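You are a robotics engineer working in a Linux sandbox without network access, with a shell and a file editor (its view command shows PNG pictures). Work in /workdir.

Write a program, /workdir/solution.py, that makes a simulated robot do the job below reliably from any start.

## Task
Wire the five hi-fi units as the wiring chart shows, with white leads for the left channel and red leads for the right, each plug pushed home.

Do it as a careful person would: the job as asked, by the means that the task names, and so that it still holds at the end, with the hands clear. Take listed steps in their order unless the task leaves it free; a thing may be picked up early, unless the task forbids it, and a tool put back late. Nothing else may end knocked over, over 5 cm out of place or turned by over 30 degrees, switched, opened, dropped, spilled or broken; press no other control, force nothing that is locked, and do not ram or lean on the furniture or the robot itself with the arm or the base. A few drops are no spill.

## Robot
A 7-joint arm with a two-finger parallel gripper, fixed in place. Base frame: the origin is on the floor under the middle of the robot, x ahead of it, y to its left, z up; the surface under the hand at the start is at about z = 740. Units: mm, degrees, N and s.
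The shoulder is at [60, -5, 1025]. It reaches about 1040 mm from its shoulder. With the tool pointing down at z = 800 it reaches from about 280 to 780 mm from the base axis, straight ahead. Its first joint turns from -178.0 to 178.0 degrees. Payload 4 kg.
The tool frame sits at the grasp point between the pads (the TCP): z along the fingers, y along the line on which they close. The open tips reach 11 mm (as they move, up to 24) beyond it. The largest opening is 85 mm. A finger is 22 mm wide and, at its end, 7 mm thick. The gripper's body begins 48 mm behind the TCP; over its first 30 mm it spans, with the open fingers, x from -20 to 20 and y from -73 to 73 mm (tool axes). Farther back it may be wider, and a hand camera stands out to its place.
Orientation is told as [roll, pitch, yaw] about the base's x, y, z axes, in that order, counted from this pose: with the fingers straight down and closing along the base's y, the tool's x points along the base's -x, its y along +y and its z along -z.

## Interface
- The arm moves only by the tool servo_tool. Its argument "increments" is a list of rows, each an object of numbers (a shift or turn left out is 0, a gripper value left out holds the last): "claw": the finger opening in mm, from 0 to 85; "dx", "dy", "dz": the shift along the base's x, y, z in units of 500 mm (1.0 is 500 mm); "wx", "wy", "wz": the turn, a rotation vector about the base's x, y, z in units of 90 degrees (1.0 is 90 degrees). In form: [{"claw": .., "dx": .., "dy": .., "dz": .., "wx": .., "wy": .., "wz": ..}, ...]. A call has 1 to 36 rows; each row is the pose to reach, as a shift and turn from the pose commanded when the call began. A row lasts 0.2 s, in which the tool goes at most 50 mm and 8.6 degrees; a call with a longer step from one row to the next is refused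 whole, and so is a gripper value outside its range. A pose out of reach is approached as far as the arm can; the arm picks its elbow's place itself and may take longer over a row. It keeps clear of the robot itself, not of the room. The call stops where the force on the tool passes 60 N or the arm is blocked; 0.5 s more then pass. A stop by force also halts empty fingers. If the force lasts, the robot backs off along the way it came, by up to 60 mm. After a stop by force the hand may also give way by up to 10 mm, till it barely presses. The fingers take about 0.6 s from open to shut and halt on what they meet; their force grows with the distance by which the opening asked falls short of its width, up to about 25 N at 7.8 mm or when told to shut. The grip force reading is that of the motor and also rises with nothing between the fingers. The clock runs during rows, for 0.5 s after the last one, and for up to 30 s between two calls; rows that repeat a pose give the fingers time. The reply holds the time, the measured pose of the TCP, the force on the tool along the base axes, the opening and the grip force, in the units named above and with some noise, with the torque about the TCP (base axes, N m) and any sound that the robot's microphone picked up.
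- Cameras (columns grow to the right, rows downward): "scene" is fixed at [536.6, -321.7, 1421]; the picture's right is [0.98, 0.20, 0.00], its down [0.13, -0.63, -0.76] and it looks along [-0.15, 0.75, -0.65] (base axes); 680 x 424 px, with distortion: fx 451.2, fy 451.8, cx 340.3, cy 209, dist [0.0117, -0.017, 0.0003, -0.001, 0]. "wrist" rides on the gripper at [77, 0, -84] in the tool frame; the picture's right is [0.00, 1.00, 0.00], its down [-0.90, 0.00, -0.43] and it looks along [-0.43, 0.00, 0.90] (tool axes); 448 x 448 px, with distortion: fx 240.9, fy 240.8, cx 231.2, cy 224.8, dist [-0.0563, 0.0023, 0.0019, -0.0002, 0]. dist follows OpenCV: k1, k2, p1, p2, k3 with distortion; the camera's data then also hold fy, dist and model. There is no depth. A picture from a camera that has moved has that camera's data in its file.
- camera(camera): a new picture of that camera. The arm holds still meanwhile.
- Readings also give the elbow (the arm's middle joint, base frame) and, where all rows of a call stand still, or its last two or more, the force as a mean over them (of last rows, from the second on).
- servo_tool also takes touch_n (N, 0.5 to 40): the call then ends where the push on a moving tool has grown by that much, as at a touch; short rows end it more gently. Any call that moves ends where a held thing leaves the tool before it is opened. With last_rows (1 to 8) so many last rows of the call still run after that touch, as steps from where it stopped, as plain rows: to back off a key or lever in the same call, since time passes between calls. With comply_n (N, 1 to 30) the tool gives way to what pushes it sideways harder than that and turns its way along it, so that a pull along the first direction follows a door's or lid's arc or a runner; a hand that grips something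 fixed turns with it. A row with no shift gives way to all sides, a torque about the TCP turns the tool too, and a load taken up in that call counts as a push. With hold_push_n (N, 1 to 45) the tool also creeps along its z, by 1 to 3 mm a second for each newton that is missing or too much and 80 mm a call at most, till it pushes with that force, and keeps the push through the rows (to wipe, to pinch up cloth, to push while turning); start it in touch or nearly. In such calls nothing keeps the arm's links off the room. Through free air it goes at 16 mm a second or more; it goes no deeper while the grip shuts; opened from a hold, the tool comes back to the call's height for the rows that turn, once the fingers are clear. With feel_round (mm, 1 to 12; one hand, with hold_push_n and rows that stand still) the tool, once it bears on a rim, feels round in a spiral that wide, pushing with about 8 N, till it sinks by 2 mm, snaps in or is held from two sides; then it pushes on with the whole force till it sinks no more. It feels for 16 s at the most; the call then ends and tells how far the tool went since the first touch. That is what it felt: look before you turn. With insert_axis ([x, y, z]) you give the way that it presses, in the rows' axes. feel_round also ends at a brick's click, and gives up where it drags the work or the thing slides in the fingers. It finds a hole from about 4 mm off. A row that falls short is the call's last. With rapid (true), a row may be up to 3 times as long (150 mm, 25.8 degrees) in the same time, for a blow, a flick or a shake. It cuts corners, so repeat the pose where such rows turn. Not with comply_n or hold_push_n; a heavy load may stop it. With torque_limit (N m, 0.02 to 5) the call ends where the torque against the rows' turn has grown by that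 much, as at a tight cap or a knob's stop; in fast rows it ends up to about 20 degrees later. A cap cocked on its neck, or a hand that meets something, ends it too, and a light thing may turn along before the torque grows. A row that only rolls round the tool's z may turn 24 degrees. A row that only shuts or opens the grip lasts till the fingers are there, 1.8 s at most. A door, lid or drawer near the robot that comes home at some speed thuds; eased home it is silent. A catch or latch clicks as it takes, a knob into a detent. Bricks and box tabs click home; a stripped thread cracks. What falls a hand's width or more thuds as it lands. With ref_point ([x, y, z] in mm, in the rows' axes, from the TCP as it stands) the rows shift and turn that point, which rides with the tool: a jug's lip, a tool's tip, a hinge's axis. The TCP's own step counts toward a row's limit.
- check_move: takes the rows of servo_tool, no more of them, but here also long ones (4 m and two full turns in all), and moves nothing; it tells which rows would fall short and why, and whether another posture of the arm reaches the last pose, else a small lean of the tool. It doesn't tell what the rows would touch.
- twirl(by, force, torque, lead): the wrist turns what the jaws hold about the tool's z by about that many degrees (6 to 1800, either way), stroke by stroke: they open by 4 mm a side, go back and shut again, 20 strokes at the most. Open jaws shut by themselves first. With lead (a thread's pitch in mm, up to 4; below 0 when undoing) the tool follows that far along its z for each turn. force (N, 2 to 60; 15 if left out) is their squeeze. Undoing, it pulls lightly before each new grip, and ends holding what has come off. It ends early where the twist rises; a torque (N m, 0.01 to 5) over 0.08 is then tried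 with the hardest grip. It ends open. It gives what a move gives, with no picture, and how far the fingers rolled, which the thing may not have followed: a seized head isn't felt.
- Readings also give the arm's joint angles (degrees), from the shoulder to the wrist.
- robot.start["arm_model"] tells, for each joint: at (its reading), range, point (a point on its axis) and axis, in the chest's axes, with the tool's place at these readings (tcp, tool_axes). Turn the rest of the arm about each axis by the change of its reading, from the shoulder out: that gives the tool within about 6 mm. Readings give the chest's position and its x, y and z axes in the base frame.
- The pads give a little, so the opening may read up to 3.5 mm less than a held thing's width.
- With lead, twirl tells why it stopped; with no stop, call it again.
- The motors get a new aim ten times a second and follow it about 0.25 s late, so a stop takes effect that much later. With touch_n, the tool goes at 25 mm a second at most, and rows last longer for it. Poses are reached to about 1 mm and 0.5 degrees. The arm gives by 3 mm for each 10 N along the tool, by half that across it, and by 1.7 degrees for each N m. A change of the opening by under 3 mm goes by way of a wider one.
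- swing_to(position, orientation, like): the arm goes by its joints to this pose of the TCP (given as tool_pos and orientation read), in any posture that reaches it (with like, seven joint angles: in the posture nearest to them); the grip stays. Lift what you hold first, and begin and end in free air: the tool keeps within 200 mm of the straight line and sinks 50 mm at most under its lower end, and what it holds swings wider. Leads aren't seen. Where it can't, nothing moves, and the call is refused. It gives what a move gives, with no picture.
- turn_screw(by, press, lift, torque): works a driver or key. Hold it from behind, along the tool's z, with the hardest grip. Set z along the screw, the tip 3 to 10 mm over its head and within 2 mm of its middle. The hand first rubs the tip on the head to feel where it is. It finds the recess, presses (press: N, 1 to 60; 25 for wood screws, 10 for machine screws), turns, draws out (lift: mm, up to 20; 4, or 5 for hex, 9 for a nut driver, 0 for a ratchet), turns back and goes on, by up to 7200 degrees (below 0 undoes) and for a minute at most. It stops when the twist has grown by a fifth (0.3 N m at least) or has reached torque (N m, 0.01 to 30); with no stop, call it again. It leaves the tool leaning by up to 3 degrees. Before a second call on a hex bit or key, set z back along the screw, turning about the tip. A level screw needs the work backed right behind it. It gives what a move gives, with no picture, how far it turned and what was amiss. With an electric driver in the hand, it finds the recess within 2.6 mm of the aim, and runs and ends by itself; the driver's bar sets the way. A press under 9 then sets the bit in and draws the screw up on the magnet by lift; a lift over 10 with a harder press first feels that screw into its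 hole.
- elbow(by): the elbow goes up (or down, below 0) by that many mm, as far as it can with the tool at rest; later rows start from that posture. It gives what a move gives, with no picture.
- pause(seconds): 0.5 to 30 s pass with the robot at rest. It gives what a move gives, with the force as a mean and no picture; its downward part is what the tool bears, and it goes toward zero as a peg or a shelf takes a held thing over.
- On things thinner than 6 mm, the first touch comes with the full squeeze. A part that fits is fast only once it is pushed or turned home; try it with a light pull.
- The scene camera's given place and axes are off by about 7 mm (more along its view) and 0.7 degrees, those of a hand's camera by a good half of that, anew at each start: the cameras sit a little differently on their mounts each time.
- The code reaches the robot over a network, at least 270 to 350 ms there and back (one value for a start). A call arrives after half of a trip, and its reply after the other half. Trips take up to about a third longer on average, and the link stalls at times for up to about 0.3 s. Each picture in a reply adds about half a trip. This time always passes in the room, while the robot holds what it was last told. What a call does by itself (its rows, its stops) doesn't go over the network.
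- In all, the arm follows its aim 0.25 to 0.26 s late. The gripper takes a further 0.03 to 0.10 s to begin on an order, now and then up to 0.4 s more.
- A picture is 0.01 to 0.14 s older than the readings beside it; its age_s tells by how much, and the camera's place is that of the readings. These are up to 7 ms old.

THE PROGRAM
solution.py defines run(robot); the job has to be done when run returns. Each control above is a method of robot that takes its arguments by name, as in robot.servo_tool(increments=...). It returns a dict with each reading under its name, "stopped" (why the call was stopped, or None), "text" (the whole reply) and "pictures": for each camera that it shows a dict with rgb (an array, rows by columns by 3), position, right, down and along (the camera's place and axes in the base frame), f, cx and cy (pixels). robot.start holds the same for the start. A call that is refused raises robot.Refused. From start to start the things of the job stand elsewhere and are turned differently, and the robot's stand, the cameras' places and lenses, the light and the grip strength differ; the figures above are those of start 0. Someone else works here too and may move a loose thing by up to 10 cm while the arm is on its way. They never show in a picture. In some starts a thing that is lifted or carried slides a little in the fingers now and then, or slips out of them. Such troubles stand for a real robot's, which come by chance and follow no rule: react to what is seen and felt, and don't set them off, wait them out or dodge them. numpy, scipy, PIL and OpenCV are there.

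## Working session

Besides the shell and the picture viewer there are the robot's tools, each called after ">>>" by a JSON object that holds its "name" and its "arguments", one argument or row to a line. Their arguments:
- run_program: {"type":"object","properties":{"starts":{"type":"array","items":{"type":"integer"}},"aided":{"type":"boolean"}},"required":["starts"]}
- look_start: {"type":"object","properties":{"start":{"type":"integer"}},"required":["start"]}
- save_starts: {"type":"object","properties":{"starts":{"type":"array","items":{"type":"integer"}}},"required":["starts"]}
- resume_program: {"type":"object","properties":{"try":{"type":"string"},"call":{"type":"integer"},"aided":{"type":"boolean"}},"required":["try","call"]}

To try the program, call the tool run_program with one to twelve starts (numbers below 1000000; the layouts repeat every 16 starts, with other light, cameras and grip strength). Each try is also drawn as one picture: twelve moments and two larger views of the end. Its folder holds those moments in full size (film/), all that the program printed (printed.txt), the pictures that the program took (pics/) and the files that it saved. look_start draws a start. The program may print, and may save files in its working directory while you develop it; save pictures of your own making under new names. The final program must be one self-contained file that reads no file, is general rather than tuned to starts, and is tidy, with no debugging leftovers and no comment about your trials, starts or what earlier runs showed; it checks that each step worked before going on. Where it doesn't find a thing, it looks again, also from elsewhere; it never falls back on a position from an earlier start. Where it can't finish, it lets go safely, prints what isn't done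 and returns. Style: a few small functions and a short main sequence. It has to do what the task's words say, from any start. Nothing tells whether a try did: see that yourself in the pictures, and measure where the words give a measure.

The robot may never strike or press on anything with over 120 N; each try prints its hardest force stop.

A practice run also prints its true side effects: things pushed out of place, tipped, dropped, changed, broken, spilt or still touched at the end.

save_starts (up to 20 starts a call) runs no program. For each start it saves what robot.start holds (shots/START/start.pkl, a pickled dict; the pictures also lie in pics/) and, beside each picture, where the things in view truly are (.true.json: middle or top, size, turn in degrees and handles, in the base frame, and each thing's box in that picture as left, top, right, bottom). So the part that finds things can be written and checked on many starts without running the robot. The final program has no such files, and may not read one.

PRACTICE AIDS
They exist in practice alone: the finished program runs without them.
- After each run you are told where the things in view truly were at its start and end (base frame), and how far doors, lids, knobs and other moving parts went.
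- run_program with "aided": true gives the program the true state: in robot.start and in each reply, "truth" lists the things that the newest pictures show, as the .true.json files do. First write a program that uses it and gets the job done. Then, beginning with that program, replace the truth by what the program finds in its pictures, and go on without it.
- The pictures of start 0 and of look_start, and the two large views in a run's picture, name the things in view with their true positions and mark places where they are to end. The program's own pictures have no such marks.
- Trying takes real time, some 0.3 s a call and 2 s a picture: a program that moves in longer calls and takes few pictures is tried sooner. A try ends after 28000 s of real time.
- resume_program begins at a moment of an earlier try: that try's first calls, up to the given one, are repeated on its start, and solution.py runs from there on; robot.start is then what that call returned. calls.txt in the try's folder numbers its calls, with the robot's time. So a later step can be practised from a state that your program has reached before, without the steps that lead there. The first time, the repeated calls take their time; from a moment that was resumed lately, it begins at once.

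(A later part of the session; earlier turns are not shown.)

View /workdir/pics/m.png

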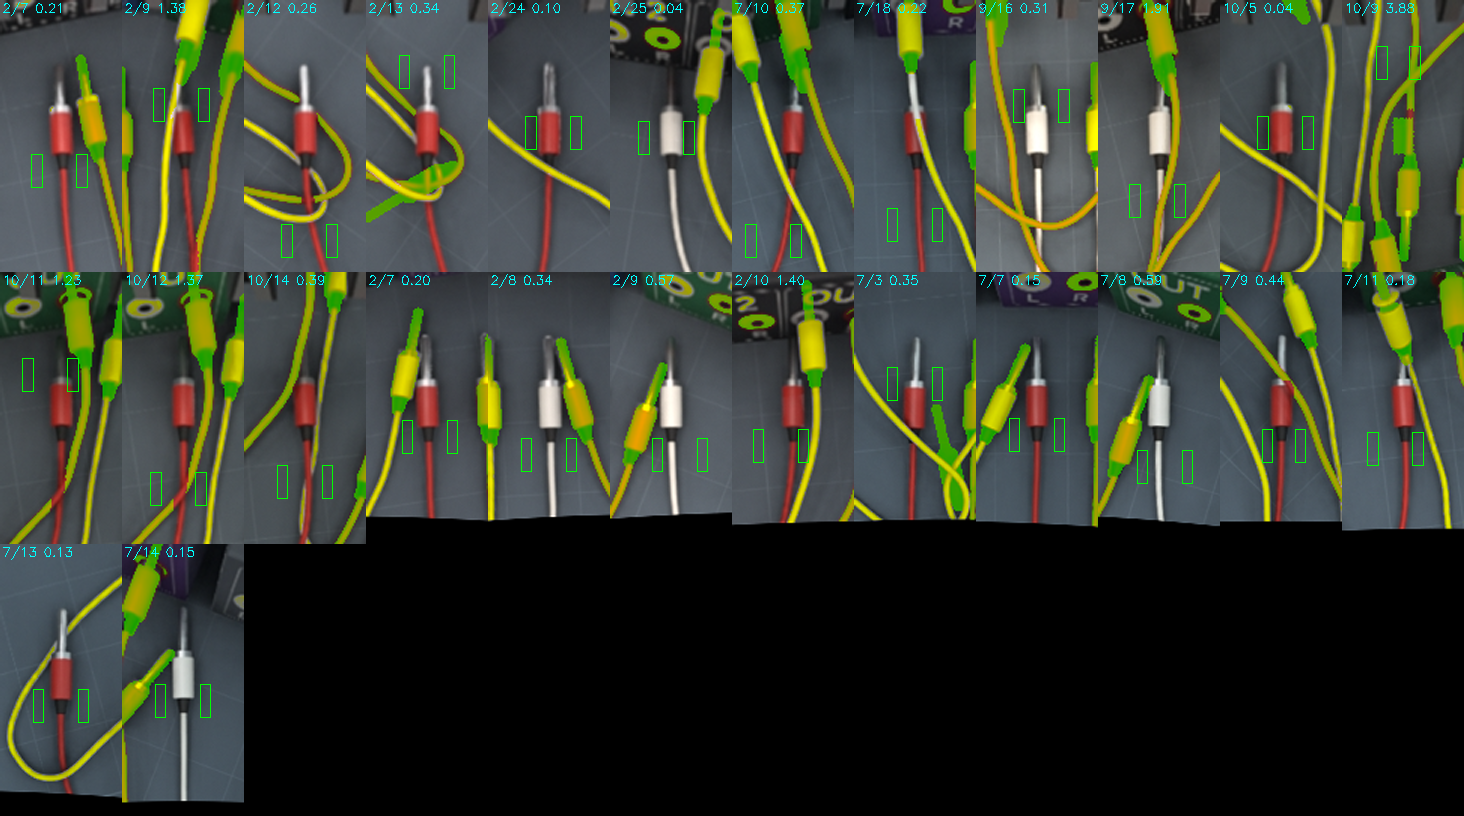

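```bash
cd /workdir && cat build.sh && cat src/a_base.py src/b_arm.py src/c_rack.py
```

```text
#!/bin/bash
cd /workdir; cat src/a_base.py src/b_arm.py src/c_rack.py src/d_see.py src/e_hand.py dev/log.py src/f_main.py > solution.py; python3 -c "import solution" && rm -f log.txt; wc -l solution.py
"""Wires five hi-fi units with eight jack leads, as the wiring chart shows.

Work is done in the rack frame: x points into the units' fronts (x = 0), y runs
to the left along them and z is the height over the floor. Units: mm, degrees, N.
"""
import copy
import itertools
from collections import namedtuple

import cv2
import numpy as np
from scipy import ndimage
from scipy.optimize import least_squares, linear_sum_assignment, minimize
from scipy.spatial.distance import cdist
from scipy.spatial.transform import Rotation

CHART = [(("streamer", "OUT"), ("selector", "IN 1")),
         (("tuner", "OUT"), ("selector", "IN 2")),
         (("selector", "OUT"), ("equaliser", "IN")),
         (("equaliser", "OUT"), ("booster", "IN"))]
Unit = namedtuple("Unit", "name hue ports")
UNITS = [Unit("tuner", 217, ["OUT"]), Unit("streamer", 142, ["OUT"]),
         Unit("selector", None, ["IN 1", "IN 2", "OUT"]),
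         Unit("booster", 270, ["IN"]), Unit("equaliser", None, ["IN", "OUT"])]
COLOURS = ("white", "red")

TABLE = 740.0
UNIT_HEIGHT, UNIT_DEPTH, UNIT_STEP = 75.0, 90.0, 61.5
SOCKET_HEIGHT, SOCKET_PITCH, RING_RADIUS, RING_OVER_BORE = 34.0, 30.0, 10.65, 0.7

BARREL_RADIUS, TO_TIP, TO_CABLE, CABLE_LENGTH = 7.0, 47.0, 23.0, 360.0
MAT_COLOUR = np.array([0.36, 0.39, 0.44])

AHEAD, LEFT, UP = np.eye(3)
CAMERA_ON_HAND = np.array([-77.0, 0.0, 85.0])


class Trouble(Exception):
    """A step did not work."""


# ---------------------------------------------------------------- geometry

def turn(yaw=0.0, pitch=0.0):
    """Rotation whose x axis has this heading and rises by pitch."""
    return Rotation.from_euler("yz", [-pitch, yaw], degrees=True).as_matrix()


def wrap(angle):
    return (angle + 180.0) % 360.0 - 180.0


def grid(origin, along_rows, along_columns, rows, columns):
    i, j = np.mgrid[:rows, :columns]
    return origin + i[..., None] * np.array(along_rows) + j[..., None] * np.array(along_columns)


def ramp(value, low, high):
    return np.clip((value - low) / (high - low), 0.0, 1.0)


def peaks(score, least, window):
    found = np.argwhere((score == ndimage.maximum_filter(score, window)) & (score > least))
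    return sorted(map(tuple, found), key=lambda at: -score[at])


def unit(vector):
    return vector / np.linalg.norm(vector, axis=-1, keepdims=True)


def heading(vector):
    return np.degrees(np.arctan2(vector[1], vector[0]))


Pose = namedtuple("Pose", "origin axes")
BASE = Pose(np.zeros(3), np.eye(3))


def shifted(pose, by):
    return Pose(pose.origin + by, pose.axes)


def compose(outer, inner):
    return Pose(outer.origin + outer.axes @ inner.origin, outer.axes @ inner.axes)


def inverse(pose):
    return Pose(-pose.origin @ pose.axes, pose.axes.T)


def spin(start, end):
    return Rotation.from_matrix(end.axes @ start.axes.T).as_rotvec(degrees=True)


def between(start, end, share):
    axes = Rotation.from_rotvec(share * spin(start, end), degrees=True).as_matrix() @ start.axes
    return Pose(start.origin + share * (end.origin - start.origin), axes)


class View:
    """A picture and its camera's pose in a frame, corrected for the camera's mount."""

    def __init__(self, picture, frame=BASE, mount=np.zeros(6)):
        axes = np.column_stack([picture["right"], picture["down"], picture["along"]])
        self.picture, self.layers = picture, picture["rgb"].astype(np.float32)
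        self.eye = (picture["position"] + axes @ mount[:3] - frame.origin) @ frame.axes
        self.axes = frame.axes.T @ axes @ Rotation.from_rotvec(mount[3:], degrees=True).as_matrix()

    def project(self, points):
        p = self.picture
        x, y, z = np.moveaxis((points - self.eye) @ self.axes, -1, 0)
        x, y = x / np.maximum(z, 1.0), y / np.maximum(z, 1.0)
        k1, k2, p1, p2, k3 = p.get("dist", np.zeros(5))
        r = np.minimum(x * x + y * y, 2.5)
        gain = 1 + r * (k1 + r * (k2 + r * k3))
        column = x * gain + 2 * p1 * x * y + p2 * (r + 2 * x * x)
        row = y * gain + 2 * p2 * x * y + p1 * (r + 2 * y * y)
        return np.stack([column * p["f"] + p["cx"], row * p.get("fy", p["f"]) + p["cy"]], -1)

    def shows(self, points):
        pixels = self.project(points)
        return ((pixels > 2) & (pixels < np.array(self.layers.shape[1::-1]) - 3)).all(-1)

    def sample(self, points):
        """The picture's layers at an array of points; zero outside the picture."""
        pixels = np.clip(self.project(points), -9, 4000).astype(np.float32)
        values = cv2.remap(self.layers, pixels.reshape(-1, *pixels.shape[-2:]), None, cv2.INTER_CUBIC)
        return np.maximum(values, 0).reshape(*pixels.shape[:-1], -1)


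# ---------------------------------------------------------------- the arm

class Arm:
    """Moves the hand to poses in a frame. The hand's x points away from its camera, its z up the tool."""

    def __init__(self, robot):
        self.robot, self.reading = robot, robot.start
        self.frame, self.mount = BASE, np.zeros(6)
        self.commanded = self.pose

    @property
    def pose(self):
        axes = Rotation.from_euler("xyz", self.reading["orientation"], degrees=True).as_matrix()
        return compose(inverse(self.frame), Pose(np.array(self.reading["tool_pos"]), axes))

    @property
    def aim(self):
        return compose(inverse(self.frame), self.commanded)

    @property
    def gap(self):
        return self.reading["finger_gap"]

    @property
    def force(self):
        return np.array(self.reading["contact_force"]) @ self.frame.axes

    def note(self, reading, goal):
        """Keeps track of the commanded pose, from which the rows count; tells whether the call ran to its end."""
        self.reading = reading
        trust = 1.0 if reading["stopped"] else 0.3 * (np.linalg.norm(self.force) < 3)
        self.commanded = compose(self.frame, between(goal, self.pose, trust))
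        return not reading["stopped"]

    def look(self):
        return View(self.robot.camera(camera="wrist")["pictures"]["wrist"], self.frame, self.mount)

    def rows(self, poses, **extra):
        start = self.aim
        return [dict(zip(("dx", "dy", "dz"), (self.frame.axes @ (pose.origin - start.origin) / 500).tolist()),
                     **dict(zip(("wx", "wy", "wz"), (self.frame.axes @ spin(start, pose) / 90).tolist())), **extra)
                for pose in poses]

    def move(self, *poses, step=40.0, claw=None, **options):
        """Goes through the poses on straight lines, by that step a row; tells whether it got there."""
        path, extra = [], {} if claw is None else {"claw": float(claw)}
        for start, end, size in zip((self.aim, *poses), poses, np.broadcast_to(step, len(poses))):
            count = int(max(np.linalg.norm(end.origin - start.origin) / size, np.linalg.norm(spin(start, end)) / 8))
            path += [between(start, end, share) for share in np.linspace(0, 1, count + 2)[1:]]
        parts = [path[i:i + 36] for i in range(0, len(path), 36)]
        return all(self.note(self.robot.servo_tool(increments=self.rows(part, **extra), **options), part[-1])
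                   for part in parts)

    def go(self, *poses, **options):
        if not self.move(*poses, **options):
            raise Trouble("the arm was stopped on its way")

    def grip(self, opening):
        self.move(self.aim, self.aim, claw=opening)

    def reaches(self, poses):
        return "every row is in reach" in self.robot.check_move(increments=self.rows(poses))["text"]

    def swing(self, side, flipped):
        """Changes posture high over the table: the elbow to one side and the wrist flipped over or not."""
        rest = Pose(np.array([-180.0, np.clip(self.pose.origin[1], -150, 150), TABLE + 250]), turn())
        goal = compose(self.frame, rest)
        bearing = heading(goal.origin - 60 * AHEAD)
        wrist = [150 * side, -60, 27 * side] if flipped else [-45 * side, 55, -140 * side]
        like = np.array([bearing + 35 * side, 38, 50 * side, 100, *wrist])
        like[6] = np.clip(like[6] + wrap(heading(goal.axes[:, 0]) - bearing), -160, 160)
        orientation = Rotation.from_matrix(goal.axes).as_euler("xyz", degrees=True)
        self.move(shifted(self.aim, UP * max(TABLE + 230 - self.pose.origin[2], 0)))
        try:
            self.note(self.robot.swing_to(position=goal.origin.tolist(), orientation=orientation.tolist(),
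                                          like=like.tolist()), rest)
        except self.robot.Refused as why:  #DBG
            print('REFUSED', why)  #DBG
        except self.robot.Refused:
            pass

    def travel(self, *plans, claw=None):
        """Each plan is a pose in free air and the poses to follow. Takes the empty hand to the start of the
        first plan that is in reach, changing posture if need be, and gives that plan's number."""
        for posture in (None, (-1, True), (1, True), (1, False), (-1, False)):
            if posture:
                self.swing(*posture)
            for number, plan in enumerate(plans):
                if self.reaches(plan):
                    self.go(plan[0], claw=claw)
                    return number
        raise Trouble("a pose is out of reach")


# ---------------------------------------------------------------- the units

def socket_plan():
    """Each socket's name (unit, port, colour) and about where it lies along the rack."""
    plan, y = {}, 0.0
    for box in UNITS:
        for port, colour in itertools.product(box.ports, COLOURS):
            plan[box.name, port, colour] = y
            y -= SOCKET_PITCH
        y -= UNIT_STEP - SOCKET_PITCH
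    middle = min(plan.values()) / 2
    return {name: y - middle for name, y in plan.items()}


def paint(rgb, hue):
    """How much each pixel looks like strong paint of this hue, or like black for no hue."""
    h, s, v = np.moveaxis(cv2.cvtColor(rgb / 255, cv2.COLOR_RGB2HSV), -1, 0)
    if hue is None:
        return ramp(v, 0.36, 0.24) * ramp(s, 0.5, 0.35) * (v > 0.01)
    return ramp(abs(wrap(h - hue)), 28, 16) * ramp(s, 0.33, 0.48) * ramp(v, 0.04, 0.1)


def rack_evidence(view, axes, cell=6.0):
    """For rack origins on a grid with these axes: how well the units' colours fit the view."""
    places = grid([380.0, -900.0, 0.0], [cell, 0, 0], [0, cell, 0], 80, 300) @ axes.T
    top, front, ground = (view.sample(places + UP * (TABLE + h)) for h in (UNIT_HEIGHT, 14.0, 0.0))
    total = 0.0
    for box in UNITS[:-1]:
        ys = [y for name, y in socket_plan().items() if name[0] == box.name]
        width = round((np.ptp(ys) + 40) / cell)
        for rgb, x, depth, weight in ((top, UNIT_DEPTH / 2, UNIT_DEPTH, 0.18), (front, 0, cell, 0.07),
                                      (ground, -40, 60, -0.15)):
            share = ndimage.uniform_filter(paint(rgb, box.hue), (round(depth / cell), width))
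            total = total + weight * ndimage.shift(share, (-x / cell, -np.mean(ys) / cell), order=1)
    at = np.unravel_index(np.argmax(total), total.shape)
    return total[at], Pose(places[at], axes)


def rough_rack(pictures):
    """The rack frame to within a few centimetres, or None if no picture shows the units."""
    found = [rack_evidence(View(picture), turn(yaw)) for picture in pictures for yaw in range(-120, 121, 3)]
    score, frame = max(found, key=lambda pair: pair[0])
    return frame if score > 0.36 else None


def find_rack(arm):
    """Sets the arm's frame roughly, looking round with the hand if the first pictures don't show the units."""
    frame = rough_rack(arm.robot.start["pictures"].values())
    for bearing in (0, 50, -50):
        if frame is None:
            arm.travel([Pose(turn(bearing) @ [380, 0, TABLE + 340], turn(bearing, 15))])
            frame = rough_rack([arm.look().picture, arm.robot.camera(camera="scene")["pictures"]["scene"]])
    if frame is None:
        raise Trouble("the units are not in sight")
    arm.frame = frame


def centre_ring(view, centre):
    """Fits the rim of a socket's coloured ring: its middle in space, or None if it is not round."""
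    angles = np.radians(np.arange(0, 360, 7.5))
    spokes = np.column_stack([0 * angles, np.cos(angles), np.sin(angles)])
    basis = np.column_stack([np.ones_like(angles), spokes[:, 1:], np.cos(2 * angles), np.sin(2 * angles)])
    radii = np.arange(7.5, 14.5, 0.125)
    for _ in range(3):
        rgb = view.sample(centre + spokes[:, None] * radii[:, None])
        contrast = np.median(rgb[:, 0] - rgb[:, -1], axis=0)
        level = rgb @ contrast / (np.linalg.norm(contrast) + 1e-6)
        fall = -ndimage.gaussian_filter1d(level, 3, axis=1, order=1)
        fall = np.maximum(fall - 0.5 * fall.max(1, keepdims=True), 0) + 1e-9
        rim = fall @ radii / fall.sum(1)
        shape = np.linalg.lstsq(basis, rim, rcond=None)[0]
        centre = view.eye + (centre + [0, shape[1], shape[2]] - view.eye) * RING_RADIUS / shape[0]
    return centre if np.std(basis @ shape - rim) < 0.3 and np.median(np.ptp(level, axis=1)) > 10 else None


def find_rings(view, planes):
    """(middle, colour) of the socket rings that the view shows near these planes x = const."""
    radius = np.hypot(*np.mgrid[-15:16, -15:16])
    pattern = (ramp(radius, 3.2, 4.2) - 0.75 * ramp(radius, RING_RADIUS - 0.5, RING_RADIUS + 0.5))
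    guesses, rings = [], []
    for x in planes:
        face = grid([x, view.eye[1] - 250, TABLE - 15], UP, [0, 1, 0], 100, 500)
        rgb = view.sample(face)
        level = rgb[..., 0] + 1.5 * np.maximum(rgb[..., 0] - rgb[..., 1:].max(-1), 0)
        match = cv2.matchTemplate(level, pattern.astype(np.float32), cv2.TM_CCOEFF_NORMED)
        guesses += [(match[i, j], face[i + 15, j + 15]) for i, j in peaks(match, 0.7, 11)]
    for _, guess in sorted(guesses, key=lambda pair: -pair[0]):
        if all(np.linalg.norm(view.project(guess) - view.project(ring)) > 8 for ring, _ in rings):
            centre = centre_ring(view, guess)
            if centre is not None:
                r, g, _ = view.sample(centre + np.array([[[0, 7.0, 0], [0, -7.0, 0]]]))[0].mean(0)
                rings.append((centre, "red" if r > 1.7 * g else "white"))
    return rings


def rack_from_rings(rings):
    """The rack frame that lays the plan of the sockets onto these rings."""
    points = np.array([point for point, _ in rings])
    line = least_squares(lambda k: np.polyval(k, points[:, 1]) - points[:, 0], [0, 0], loss="cauchy", f_scale=3).x
    axes = turn(-np.degrees(np.arctan(line[0])))
    along = points @ axes[:, 1]

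    def misfit(shift):
        return sum(min(min(abs(y + shift - seen) for name, y in socket_plan().items() if name[2] == colour), 10)
                   for seen, (_, colour) in zip(along, rings))

    shift = min(np.arange(-150, 150.0), key=misfit)
    return Pose(axes @ [line[1] * axes[0, 0], shift, 0], axes)


def adjust(sightings, frame):
    """From rings seen in many pictures: the rack frame, the camera's mount and the sockets."""
    plan = socket_plan()

    def unpack(v):
        rack = compose(frame, Pose(np.array([v[6], 0, 0]), turn(v[7])))
        return rack, v[:6], {name: np.array([0, y, v[8]]) for name, y in zip(plan, v[9:])}

    def misses(v):
        rack, mount, sockets = unpack(v)
        errors = [View(picture, rack, mount).project(np.array([sockets[name] for name in seen])) - list(seen.values())
                  for picture, seen in sightings if seen]
        return np.concatenate([np.ravel(np.vstack(errors)), v[:3] / 40, v[3:6] / 4])

    fit = least_squares(misses, [0.0] * 8 + [TABLE + SOCKET_HEIGHT, *plan.values()], loss="soft_l1", f_scale=0.3)
    if np.median(abs(fit.fun)) > 0.4:
        raise Trouble("the views of the sockets do not agree")
    return unpack(fit.x)


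def name_rings(view, planes):
    """Where in the picture the view shows each socket."""
    return {name: view.project(point) for point, colour in find_rings(view, planes)
            for name, y in socket_plan().items()
            if name[2] == colour and abs(point[1] - y) < 13 and abs(point[0]) < 15}


def view_sockets(arm, y, yaw, pitch):
    axes = turn(yaw, pitch)
    eye = [0, y, TABLE + SOCKET_HEIGHT] - 190 * axes @ turn(0, -69)[:, 0]
    arm.travel([Pose(eye - axes @ CAMERA_ON_HAND, axes)])
    return arm.look().picture


def measure_sockets(arm):
    """Looks along the rack from many sides; sets the arm's frame and camera mount, returns the sockets."""
    pictures = [view_sockets(arm, y, 0, 32) for y in (-210, 0, 210)]
    rings = [ring for picture in pictures for ring in find_rings(View(picture, arm.frame), range(-50, 51, 10))]
    if len(rings) < 8:
        raise Trouble("too few sockets are in sight")
    arm.frame = compose(arm.frame, rack_from_rings(rings))
    rounds = [[(150, -22, 5), (90, 22, 32), (0, 0, 0), (-90, -22, 32), (-150, 22, 5)],
              [(-260, 0, 25), (-110, 0, 25), (110, 0, 25), (260, 0, 25)]]
    for stations in rounds:
        pictures += [view_sockets(arm, *station) for station in stations]
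        sightings = [(picture, name_rings(View(picture, arm.frame), (-6, 0, 6))) for picture in pictures]
        if all(any(name in seen for _, seen in sightings) for name in socket_plan()):
            arm.frame, arm.mount, sockets = adjust(sightings, arm.frame)
            return {name: point - RING_OVER_BORE * UP for name, point in sockets.items()}
    raise Trouble("some sockets are not in sight")
```

```bash
cd /workdir && cat src/d_see.py
```

```text
# ---------------------------------------------------------------- seeing plugs and cables

Plug = namedtuple("Plug", "colour centre axis score", defaults=[0.0])
BLACK = 2


def marked(view):
    """The view with three layers: how much each pixel looks like a white lead, a red lead and black rubber."""
    mat = view.sample(grid([-280.0, -330.0, TABLE], [5, 0, 0], [0, 5, 0], 52, 132)).reshape(-1, 3)
    mat = mat[(mat[:, 2] > 55) & (mat[:, 2] > 0.9 * mat[:, 0])]
    mat = np.median(mat, axis=0) if len(mat) > 20 else 230 * MAT_COLOUR
    r, g, b = np.moveaxis(view.layers / np.minimum(mat / MAT_COLOUR, 255), -1, 0)
    marks, level = copy.copy(view), view.layers / mat
    marks.layers = np.dstack([ramp(level.min(-1), 1.15, 1.7) * ramp(b / (r + 0.01), 0.78, 0.9),
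                              ramp((r - np.maximum(g, b)) / (r + 0.1), 0.1, 0.5) * ramp(r, 0.25, 0.4),
                              ramp(level.max(-1), 0.85, 0.5)]).astype(np.float32)
    return marks


def spots(alongs, asides, radius=0.0):
    """Points on a plug's surface: along its axis from the barrel's middle, aside, and toward the eye."""
    return np.array([(u, v, np.sqrt(max(radius ** 2 - v * v, 0))) for u in alongs for v in asides])


PLUG_PARTS = [spots(np.arange(-11.5, 12, 3), (-5.5, -3, 0, 3, 5.5), BARREL_RADIUS),
              spots(np.arange(-11.5, 12, 3), (-9.5, -8.3, 8.3, 9.5)),
              spots((-20.5, -18.5, -16.5, -14.5), (-1.5, 0, 1.5), 4.0),
              spots((-26, -29), (-1, 0, 1), 2.2)]


def likeness(marks, colour, centres, axes):
    """How well plugs with these barrel centres and axes fit the view, up to 1."""
    aside = unit(np.cross(marks.eye - centres, axes))
    frames = np.stack(np.broadcast_arrays(axes, aside, np.cross(axes, aside)), -2)
    barrel, flanks, boot, cable = (marks.sample(centres[..., None, :] + part @ frames).mean(-2) for part in PLUG_PARTS)
    k = COLOURS.index(colour)
    return ((barrel[..., k] - 0.6 * flanks[..., k]) * (0.6 + 0.4 * boot[..., BLACK] - 0.4 * boot[..., k])
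            * (0.5 + 0.5 * ramp(cable[..., k], 0, 0.7)))


def fit_plug(marks, colour, centre):
    """The lying plug near this place that fits the view best."""
    yaws, best = np.arange(0, 360, 12.0), None
    for reach, swing in ((6.0, 6.0), (2.0, 4.0), (0.8, 2.0)):
        shifts = reach * grid([-1, -1, 0], [1 / 3, 0, 0], [0, 1 / 3, 0], 7, 7).reshape(-1, 1, 3)
        axes = np.array([turn(yaw)[:, 0] for yaw in yaws])
        scores = likeness(marks, colour, centre + shifts, axes)
        i, j = np.unravel_index(np.argmax(scores), scores.shape)
        centre, best = centre + shifts[i, 0], Plug(colour, centre + shifts[i, 0], axes[j], scores[i, j])
        yaws = yaws[j] + swing * np.linspace(-1.5, 1.5, 7)
    return best


def find_plugs(marks, taken=()):
    """The plugs that lie loose in the view, but for those that sit in the sockets taken."""
    places = grid([-330.0, -420.0, TABLE + BARREL_RADIUS], [1, 0, 0], [0, 1, 0], 430, 850)
    open_table = (places[..., 0] < -5) | (abs(places[..., 1]) > 315)
    near = np.linalg.norm(places - marks.eye, axis=-1) < 1.5 * (marks.eye[2] - TABLE)
    layers, plugs = marks.sample(places), []
    for k, colour in enumerate(COLOURS):
        thick = cv2.GaussianBlur(layers[..., k], (0, 0), 4.5) * open_table * near
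        for at in peaks(thick, 0.5, 9):
            plug = fit_plug(marks, colour, places[at])
            sight = unit(plug.centre - marks.eye)
            if plug.score > 0.4 and all(np.linalg.norm(np.cross(home - marks.eye, sight)) > 12 for home in taken):
                plugs.append(plug._replace(score=plug.score * np.sqrt(-sight[2])))
    return distinct(plugs)


def find_again(views, plug):
    """The plug, if the views show even a part of it about where it was; else the same with no score."""
    best = max((fit_plug(marks, plug.colour, plug.centre) for marks in views), key=lambda p: p.score)
    return best if best.score > 0.3 and best.axis @ plug.axis > 0.8 else plug._replace(score=0.0)


def seat_depth(views, colour, socket):
    """The x of the barrel that sits in this socket, or None if the views show none."""
    depths = np.arange(-40, -10, 0.5)
    scores = np.max([likeness(marks, colour, socket + np.outer(depths, AHEAD), AHEAD) for marks in views], axis=0)
    return depths[np.argmax(scores)] if scores.max() > 0.4 else None


def distinct(plugs):
    """The best of the sightings that share a barrel or a boot."""
    kept = []
    for plug in sorted(plugs, key=lambda p: -p.score):
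        if all(np.linalg.norm(plug.centre - other.centre - back * (plug.axis - other.axis)) > least
               for other in kept for back, least in ((0, 11), (17, 9))):
            kept.append(plug)
    return kept


def cable_marks(views, colour, points):
    """How much the table looks like such a cable at these points, each in the nearest view that shows it."""
    nearest = np.argmax([marks.shows(points) / np.linalg.norm(points - marks.eye, axis=-1) for marks in views], axis=0)
    return np.choose(nearest, [marks.sample(points)[..., COLOURS.index(colour)] for marks in views])


def trace_cable(views, plug, length=CABLE_LENGTH, step=5.0):
    """Points along the plug's cable: the smooth line from its boot that keeps best to the cable's colour."""
    bends = np.radians(np.arange(-20, 21, 4))
    paths = np.array([[[*(plug.centre - TO_CABLE * plug.axis)[:2], TABLE + 3]]])
    yaws, scores = np.radians([heading(-plug.axis)]), np.zeros(1)
    for _ in range(int(length / step)):
        yaws = yaws[:, None] + bends
        ends = paths[:, -1:] + step * np.stack([np.cos(yaws), np.sin(yaws), 0 * yaws], -1)
        scores = (scores[:, None] + cable_marks(views, plug.colour, ends) - 2.5 * bends ** 2).ravel()
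        yaws, ends, order = yaws.ravel(), ends.reshape(-1, 3), np.argsort(-scores)
        cells = np.round(np.column_stack([ends / 1.5, yaws / 0.1])[order])
        keep = order[np.sort(np.unique(cells, axis=0, return_index=True)[1])[:150]]
        paths = np.concatenate([paths[keep // len(bends)], ends[keep, None]], axis=1)
        yaws, scores = yaws[keep], scores[keep]
    return paths[0]


def pair_plugs(views, plugs):
    """Sorts plugs of one colour into the pairs that share a cable; where it is out of sight, neighbours pair up."""
    centres = np.array([plug.centre for plug in plugs])
    boots = centres - TO_CABLE * np.array([plug.axis for plug in plugs])
    miss = np.array([cdist(trace_cable(views, plug)[-12:], boots).min(0) for plug in plugs])
    cost = 3 * np.minimum(np.minimum(miss, miss.T), 25) + 0.3 * cdist(centres, centres)
    pairs = []
    for pair in sorted(itertools.combinations(range(len(plugs)), 2), key=lambda pair: cost[pair]):
        if not set(pair) & set(sum(pairs, ())):
            pairs.append(pair)
    return [[plugs[i] for i in pair] for pair in pairs]


PLUG_RIMS = [(spots([-22.2], (-1, 0, 1), 2.8), -1), (spots([-11.7], (-2, -1, 0, 1, 2), 4.6), 1),
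             (spots([15.6], (-4.5, -3, 3, 4.5), BARREL_RADIUS), -1)]


def slid_plug(view, colour, guess, tip_x=None):
    """The pose of a held plug that may have slid along, slid up or tipped from the guess, as its rims show it.
    The tip's x is known if it has just met a unit's front."""
    best, doubt = np.zeros(3), (4, 1, 2) if tip_x is None else (4, 3, 5)
    for reach, count in ((16.0, 33), (2.0, 17)):
        offsets = np.stack(np.meshgrid(*[np.linspace(-reach, reach, count)] * 3), -1).reshape(count, -1, 3)
        slips = best + offsets * [1, 0.5, 1.5]
        centres = guess.origin + slips[..., :2] @ guess.axes[:, ::2].T
        cos, sin = np.cos(np.radians(slips[..., 2:])), np.sin(np.radians(slips[..., 2:]))
        along, aside, up = guess.axes.T
        frames = np.stack(np.broadcast_arrays(cos * along + sin * up, aside, cos * up - sin * along), -2)
        score, steps = -1.5 * np.log1p((slips / doubt) ** 2).sum(-1), []
        for (rim, sign), weight in zip(PLUG_RIMS, (16, 16, 16 if colour == "red" else 3)):
            before, after = (view.sample(centres + np.moveaxis((rim + [u, 0, 0]) @ frames, -2, 0)).mean(0)
                             for u in (-0.7, 0.7))
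            steps.append(sign * (after - before) @ [1, -(colour == "red"), 0])
            score += weight * steps[-1] / max(steps[-1].max(), 10)
        if tip_x is not None:
            score -= np.minimum((centres[..., 0] + TO_TIP * frames[..., 0, 0] - tip_x) ** 2, 25)
        at = np.unravel_index(np.argmax(score), score.shape)
        best = slips[at]
    print('   slid', best.round(1), [int(step[at]) for step in steps])  #DBG
    return Pose(centres[at], frames[at].T) if sum(step[at] > 5 for step in steps) > 1 else guess
```

```bash
cd /workdir && cat src/e_hand.py
```

```text
# ---------------------------------------------------------------- handling a plug

FINGER_REACH, FINGER_WIDTH, FINGER_THICKNESS, OPENING = 23.9, 22.0, 7.0, 23.0
HAND_OUTLINE = np.array(
    [(a * np.interp(z, [40, 48, 78, 100], [12, 20, 20, 40]), b * np.interp(z, [16, 27, 49, 69], [20, 43, 55, 65]), z)
     for z in range(-24, 100, 6) for a in (-1, 1) for b in (-1, 0, 1)]
    + [CAMERA_ON_HAND + corner for corner in itertools.product((-22, 22), repeat=3)])
RACK_HALF_WIDTH, ROOM_TO_THE_LEFT = 318.0, 398.0
HOME, AT_THE_DOOR, CARRYING_HEIGHT = -17.0, -53.0, TABLE + 62
Landing = namedtuple("Landing", "cost along aside opening pinned")


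def hand_at(point, yaw, lean, height):
    """The hand with its fingertips over this point and their lowest edge that high over the table."""
    axes = turn(yaw, lean)
    tips = [*point[:2], TABLE + height + FINGER_WIDTH / 2 * np.sin(np.radians(lean))]
    return Pose(tips + FINGER_REACH * axes[:, 2], axes)


def hand_for(held, centre):
    """The hand that holds its plug's barrel at this place, pointing at the units."""
    return compose(Pose(np.array(centre, float), np.eye(3)), inverse(held))


def in_hand(hand, centre):
    """The pose in the hand of a level plug, once the fingers have shut on it."""
    held = compose(inverse(hand), Pose(centre, turn(heading(hand.axes[:, 0]))))
    return Pose(held.origin * [1, 0, 1], held.axes)


def has_room(hand):
    """Whether the hand keeps off the units and off the things that stand to the left of the mat."""
    x, y, z = (hand.origin + HAND_OUTLINE @ hand.axes.T).T
    return not np.any((x > -3) & (abs(y) < RACK_HALF_WIDTH) & (z < TABLE + UNIT_HEIGHT + 5)
                      | (y > ROOM_TO_THE_LEFT) & (z < TABLE + 115))


def leans_for(plug):
    """The leans of the hand in which it has room to take the plug."""
    return [lean for lean in (10, 0, 18, 26) if has_room(hand_at(plug.centre, heading(plug.axis), lean, 0))]


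def look_closely(arm, plug, socket):
    """Looks down on a plug, in a posture that can pick it and reach the socket; gives the view and the lean."""
    yaw, leans, plans = heading(plug.axis), leans_for(plug), []
    for lean in leans:
        axes, grip = turn(yaw, max(lean - 10, 0)), hand_at(plug.centre, yaw, lean, 0)
        eye = plug.centre - (55 + 4 * max(lean - 10, 0)) * plug.axis + 210 * UP
        plans.append([Pose(eye - axes @ CAMERA_ON_HAND, axes), shifted(grip, 15 * plug.axis),
                      hand_for(in_hand(grip, plug.centre), socket + (HOME + 15) * AHEAD)])
    lean = leans[arm.travel(*plans, claw=OPENING)]
    return marked(arm.look()), lean


def distance_from(plugs, places):
    """How far each place lies outside these plugs, seen from above."""
    alongs = np.arange(-21.0, 46.0, 3.0)
    radii = np.interp(alongs, [-21, -12, -9, 12, 18], [3.5, 5, BARREL_RADIUS, BARREL_RADIUS, 3])
    gaps = [(cdist(places[..., :2].reshape(-1, 2), (p.centre + np.outer(alongs, p.axis))[:, :2]) - radii).min(1)
            for p in plugs]
    return np.min(gaps + [np.full(places[..., 0].size, 99.0)], axis=0).reshape(places.shape[:-1])


def clutter(marks, plug, places, own):
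    """How much each place looks like a part of another lead. A cable of the plug's own colour does not show
    on its barrel, but is taken to lie there if it shows close before and behind it."""
    white, red, _ = np.moveaxis(ramp(marks.sample(places), 0.3, 0.7), -1, 0)
    along = (places - plug.centre) @ plug.axis
    in_line = abs((places - plug.centre) @ np.cross(UP, plug.axis)) < 11
    on_metal, on_boot = along > 12, abs(along + 17) < 3
    if plug.colour == "red":
        same, other = red * ((own > 1.5) | (along > 18) | on_boot), white * ((own > 1.5) | ~on_metal)
    else:
        same, other = white * ((own > 1.5) | on_boot), red
    before, behind = (same[in_line & (abs(along - middle) < 12)].mean() for middle in (26, -24))
    return np.maximum.reduce([same, other, (min(before, behind) > 0.04) * (own < 0) * (abs(along) < 12)])


def plan_landing(marks, plug, lean, others, tried):
    """Where the fingertips come down astride the plug or its cable with no other lead under or between them.
    Off the barrel, they have to slide to it, which is better done from behind."""
    yaw, along = heading(plug.axis), np.arange(-90, 91)[:, None]
    places = grid(plug.centre + turn(yaw) @ [-90, -40, 0], plug.axis, turn(yaw)[:, 1], 181, 81)
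    cable = cdist(places[..., :2].reshape(-1, 2), trace_cable([marks], plug, 80)[:, :2]).min(1).reshape(181, 81)
    own = np.minimum(distance_from([plug], places), cable - 3)
    solid = 1.0 * (distance_from(others, places) < 0.5)
    foreign = np.maximum(clutter(marks, plug, places, own), solid)
    size = (int(FINGER_WIDTH) + 3, int(FINGER_THICKNESS) + 4)
    under = ndimage.uniform_filter(np.maximum(foreign, own < 0), size)
    passed = np.cumsum(ndimage.uniform_filter(solid, (size[0], 35))[:, 40:41], axis=0)
    slide = 0.002 * abs(along) + 0.1 * (along < -7) + 0.25 * (along > 2) + 0.1 * abs(passed - passed[90])
    slide = slide + sum(0.5 * np.exp(-((along - earlier) / 15) ** 2) for earlier in tried)
    slide = slide + [[0 if has_room(hand_at(place, yaw, lean, 0)) else 99] for place in places[:, 40]]
    landings = []
    for opening in (23, 19, 15, 11):
        side = int(opening + FINGER_THICKNESS) // 2
        cost = (5 * (np.roll(under, side, 1) + np.roll(under, -side, 1)) + slide
                + 8 * ndimage.uniform_filter(foreign, (size[0], opening)) + 9 * (own > opening / 2 - 5)
                + 0.004 * (23 - opening) + 0.005 * abs(np.arange(-40, 41)))[20:-30, 25:-25]
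        i, j = np.unravel_index(np.argmin(cost), cost.shape)
        landings.append(Landing(cost[i, j], i - 70, j - 15, opening, foreign[100:150, 30:51].mean() > 0.02))
    print('   landing', np.round(min(landings), 2).tolist())  #DBG
    _dbg_land(marks, places, foreign, own, min(landings)[:4])  #DBG
    return min(landings)


def land(arm, point, yaw, lean, opening, sight=UP):
    """Brings the fingertips down along a line of sight till they feel the table; gives the table's offset."""
    def at(height):
        return hand_at(point + sight * (height - BARREL_RADIUS) / sight[2], yaw, lean, height)

    arm.go(at(100), at(38), step=(40, 20), claw=opening)
    arm.move(at(7), at(-4), step=(5, 1.5), touch_n=3.5)
    offset = arm.pose.origin[2] - at(0).origin[2]
    print('   touch', round(offset, 1), (arm.pose.origin - at(offset).origin).round(1))  #DBG
    if offset > 2.0:
        raise Trouble("the fingers came down on something")
    return offset


def check_gap(arm, least=11.5, most=16.0):
    if not least < arm.gap < most:
        raise Trouble("the fingers do not hold the right thing")


def pick(arm, marks, plug, lean, landing):
    """Takes a loose plug by its barrel and draws it out from under other cables; gives its pose in the hand."""
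    yaw = heading(plug.axis)
    point = plug.centre + turn(yaw) @ [landing.along, landing.aside, 0]
    floor = land(arm, point, yaw, lean, landing.opening, unit(marks.eye - point))
    astride, at_barrel = (hand_at(plug.centre + along * plug.axis, yaw, lean, floor + 0.8)
                          for along in (landing.along, 0 if landing.along < 0 else -4))
    if not -7 <= landing.along <= 2:
        arm.move(astride, astride, astride, at_barrel, step=5, claw=OPENING - 1, touch_n=8)
    elif abs(landing.aside) > 1:
        arm.move(astride)
    arm.grip(0)
    check_gap(arm)
    held = in_hand(arm.pose, plug.centre + floor * UP)
    if landing.pinned:
        arm.move(shifted(arm.aim, 4 * UP), shifted(arm.aim, 14 * UP - 45 * plug.axis), step=5, touch_n=6)
    return held


def push_home(arm, held, socket):
    """Feels the plug into the socket and pushes it to the end; tells whether it snapped in."""
    def at(depth):
        return hand_for(held, socket + depth * AHEAD)

    arm.move(at(AT_THE_DOOR), at(-41), at(HOME - 12), step=(5, 2, 5), touch_n=7)
    if "snap" not in arm.reading["text"] and compose(arm.pose, held).origin[0] > -41:
        arm.move(at(HOME + 17), step=2, touch_n=18)
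    print('   pushed', (compose(arm.pose, held).origin - socket).round(1), 'snap' in arm.reading['text'])  #DBG
    return "snap" in arm.reading["text"]


def plug_in(arm, colour, held, socket):
    """Pushes the held plug home and lets go; after each miss it looks how the plug sits and aims anew."""
    tip_x = None
    for offset in (0 * UP, 0 * UP, 3 * UP, -3 * UP, 2.5 * LEFT, -2.5 * LEFT):
        check_gap(arm)
        held = compose(inverse(arm.pose), slid_plug(arm.look(), colour, compose(arm.pose, held), tip_x))
        _dbg_hand(arm, colour, held, socket)  #DBG
        if held.axes[0, 0] < np.cos(np.radians(35)) or not has_room(hand_for(held, socket + (HOME - 4) * AHEAD)):
            raise Trouble("the plug sits badly in the fingers")
        if push_home(arm, held, socket + offset):
            arm.go(arm.aim, arm.aim, shifted(arm.aim, [-12, 0, 70]), step=20, claw=OPENING + 1)
            return
        tip_x = 0.5 if abs(compose(arm.pose, held).origin[0] + TO_TIP) < 8 else None
    raise Trouble("the plug did not go in")


def carry(arm, held, socket):
    """Takes the plug over the other leads to before its socket."""
    lifted = shifted(arm.aim, [-6, 0, CARRYING_HEIGHT - compose(arm.aim, held).origin[2]])
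    arm.go(lifted, hand_for(held, [AT_THE_DOOR - 20, socket[1], CARRYING_HEIGHT]), step=(15, 25))
    if np.linalg.norm(arm.force) > 12:
        raise Trouble("the lead is caught")


def take_hold(arm, socket, depth):
    """Grips a plug that sticks out of its socket; gives its pose in the hand."""
    held = in_hand(hand_at(np.zeros(2), 0, 10, 0), (TABLE + BARREL_RADIUS) * UP)
    grip = hand_for(held, socket + depth * AHEAD)
    arm.travel([shifted(grip, [-15, 0, 80]), grip], claw=OPENING + 1)
    arm.go(grip, step=5, touch_n=4)
    arm.grip(0)
    return held


def put_back(arm, spot):
    """Takes a plug that would not go in back to where the hand stood at this spot, and lowers it."""
    if arm.gap > 3:
        here, height = arm.aim, CARRYING_HEIGHT + 18
        drawn = shifted(here, AHEAD * min(-70 - here.origin[0], 0))
        arm.move(drawn, *(shifted(pose, UP * (height - pose.origin[2])) for pose in (drawn, spot)), step=12)
        arm.move(shifted(spot, UP * (TABLE + 24 - spot.origin[2])), step=4, touch_n=3)


def let_go(arm):
    """Opens the fingers and lifts them clear, giving way to a cable that has caught on them."""
    arm.grip(np.clip(arm.gap, OPENING + 3, 85))
    for _ in range(4):
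        if arm.move(shifted(arm.aim, UP * max(TABLE + 130 - arm.aim.origin[2], 0)), step=5, touch_n=6):
            return
        pull = np.clip(arm.force * [1, 1, 0], -1, [0, 1, 0])
        arm.move(shifted(arm.aim, 25 * pull), step=10, claw=45)


def tow_options(views, plug):
    """(cost, place, yaw, goal) for each hold on the plug's cable from which it can be drawn into the open."""
    cable = trace_cable(views, plug)
    target = np.array([np.clip(plug.centre[0] - 80, -200, -130), np.clip(plug.centre[1], -290, 280), TABLE + 3])
    doubt = np.cumsum(1 - cable_marks(views, plug.colour, cable)) / 20
    for i in range(4, 45):
        way = unit(unit(target - plug.centre) * [1, 1, 0] - 0.2 * plug.axis)
        pull = np.clip(target + (TO_CABLE + 5 * i) * way, [-300, -330, 0], [-90, 330, np.inf]) - cable[i]
        goal = cable[i] + unit(pull) * min(np.linalg.norm(pull), np.linalg.norm(target - plug.centre) + 40)
        for yaw in wrap(heading(cable[i + 2] - cable[i - 2]) + np.array([0, 180])):
            beside = cable[i] + spots(range(-12, 13, 3), (-16, -13, -10, -7, 7, 10, 13, 16)) @ turn(yaw).T
            crowd = sum(cable_marks(views, colour, beside).mean() for colour in COLOURS)
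            faint = 1 - cable_marks(views, plug.colour, cable[i - 3:i + 4]).mean()
            if has_room(hand_at(cable[i], yaw, 0, 0)) and has_room(hand_at(goal, yaw, 0, 0)):
                yield 5 * crowd + faint + doubt[i] + i / 200 + abs(yaw) / 900, cable[i], yaw, goal


def tow(arm, views, plug, tried):
    """Draws a plug into the open by its cable."""
    options = [(cost + sum(np.linalg.norm(place - earlier) < 20 for earlier in tried), place, yaw, goal)
               for cost, place, yaw, goal in tow_options(views, plug)]
    if not options:
        raise Trouble("there is no room to take hold of the cable")
    cost, place, yaw, goal = min(options, key=lambda option: option[0])
    tried.append(place)
    print('   tow', round(cost, 2), place.round(), round(yaw), goal.round())  #DBG
    arm.travel([hand_at(place, yaw, 0, 130), hand_at(place, yaw, 0, 0), hand_at(goal, yaw, 0, 0)], claw=16)
    land(arm, place, yaw, 0, 16)
    arm.grip(0)
    check_gap(arm, 1, 7)
    arm.move(hand_at(place, yaw, 0, 20), hand_at(goal, yaw, 0, 20), step=5, touch_n=6)
    arm.move(hand_at(arm.aim.origin, yaw, 0, 7))
    let_go(arm)
```

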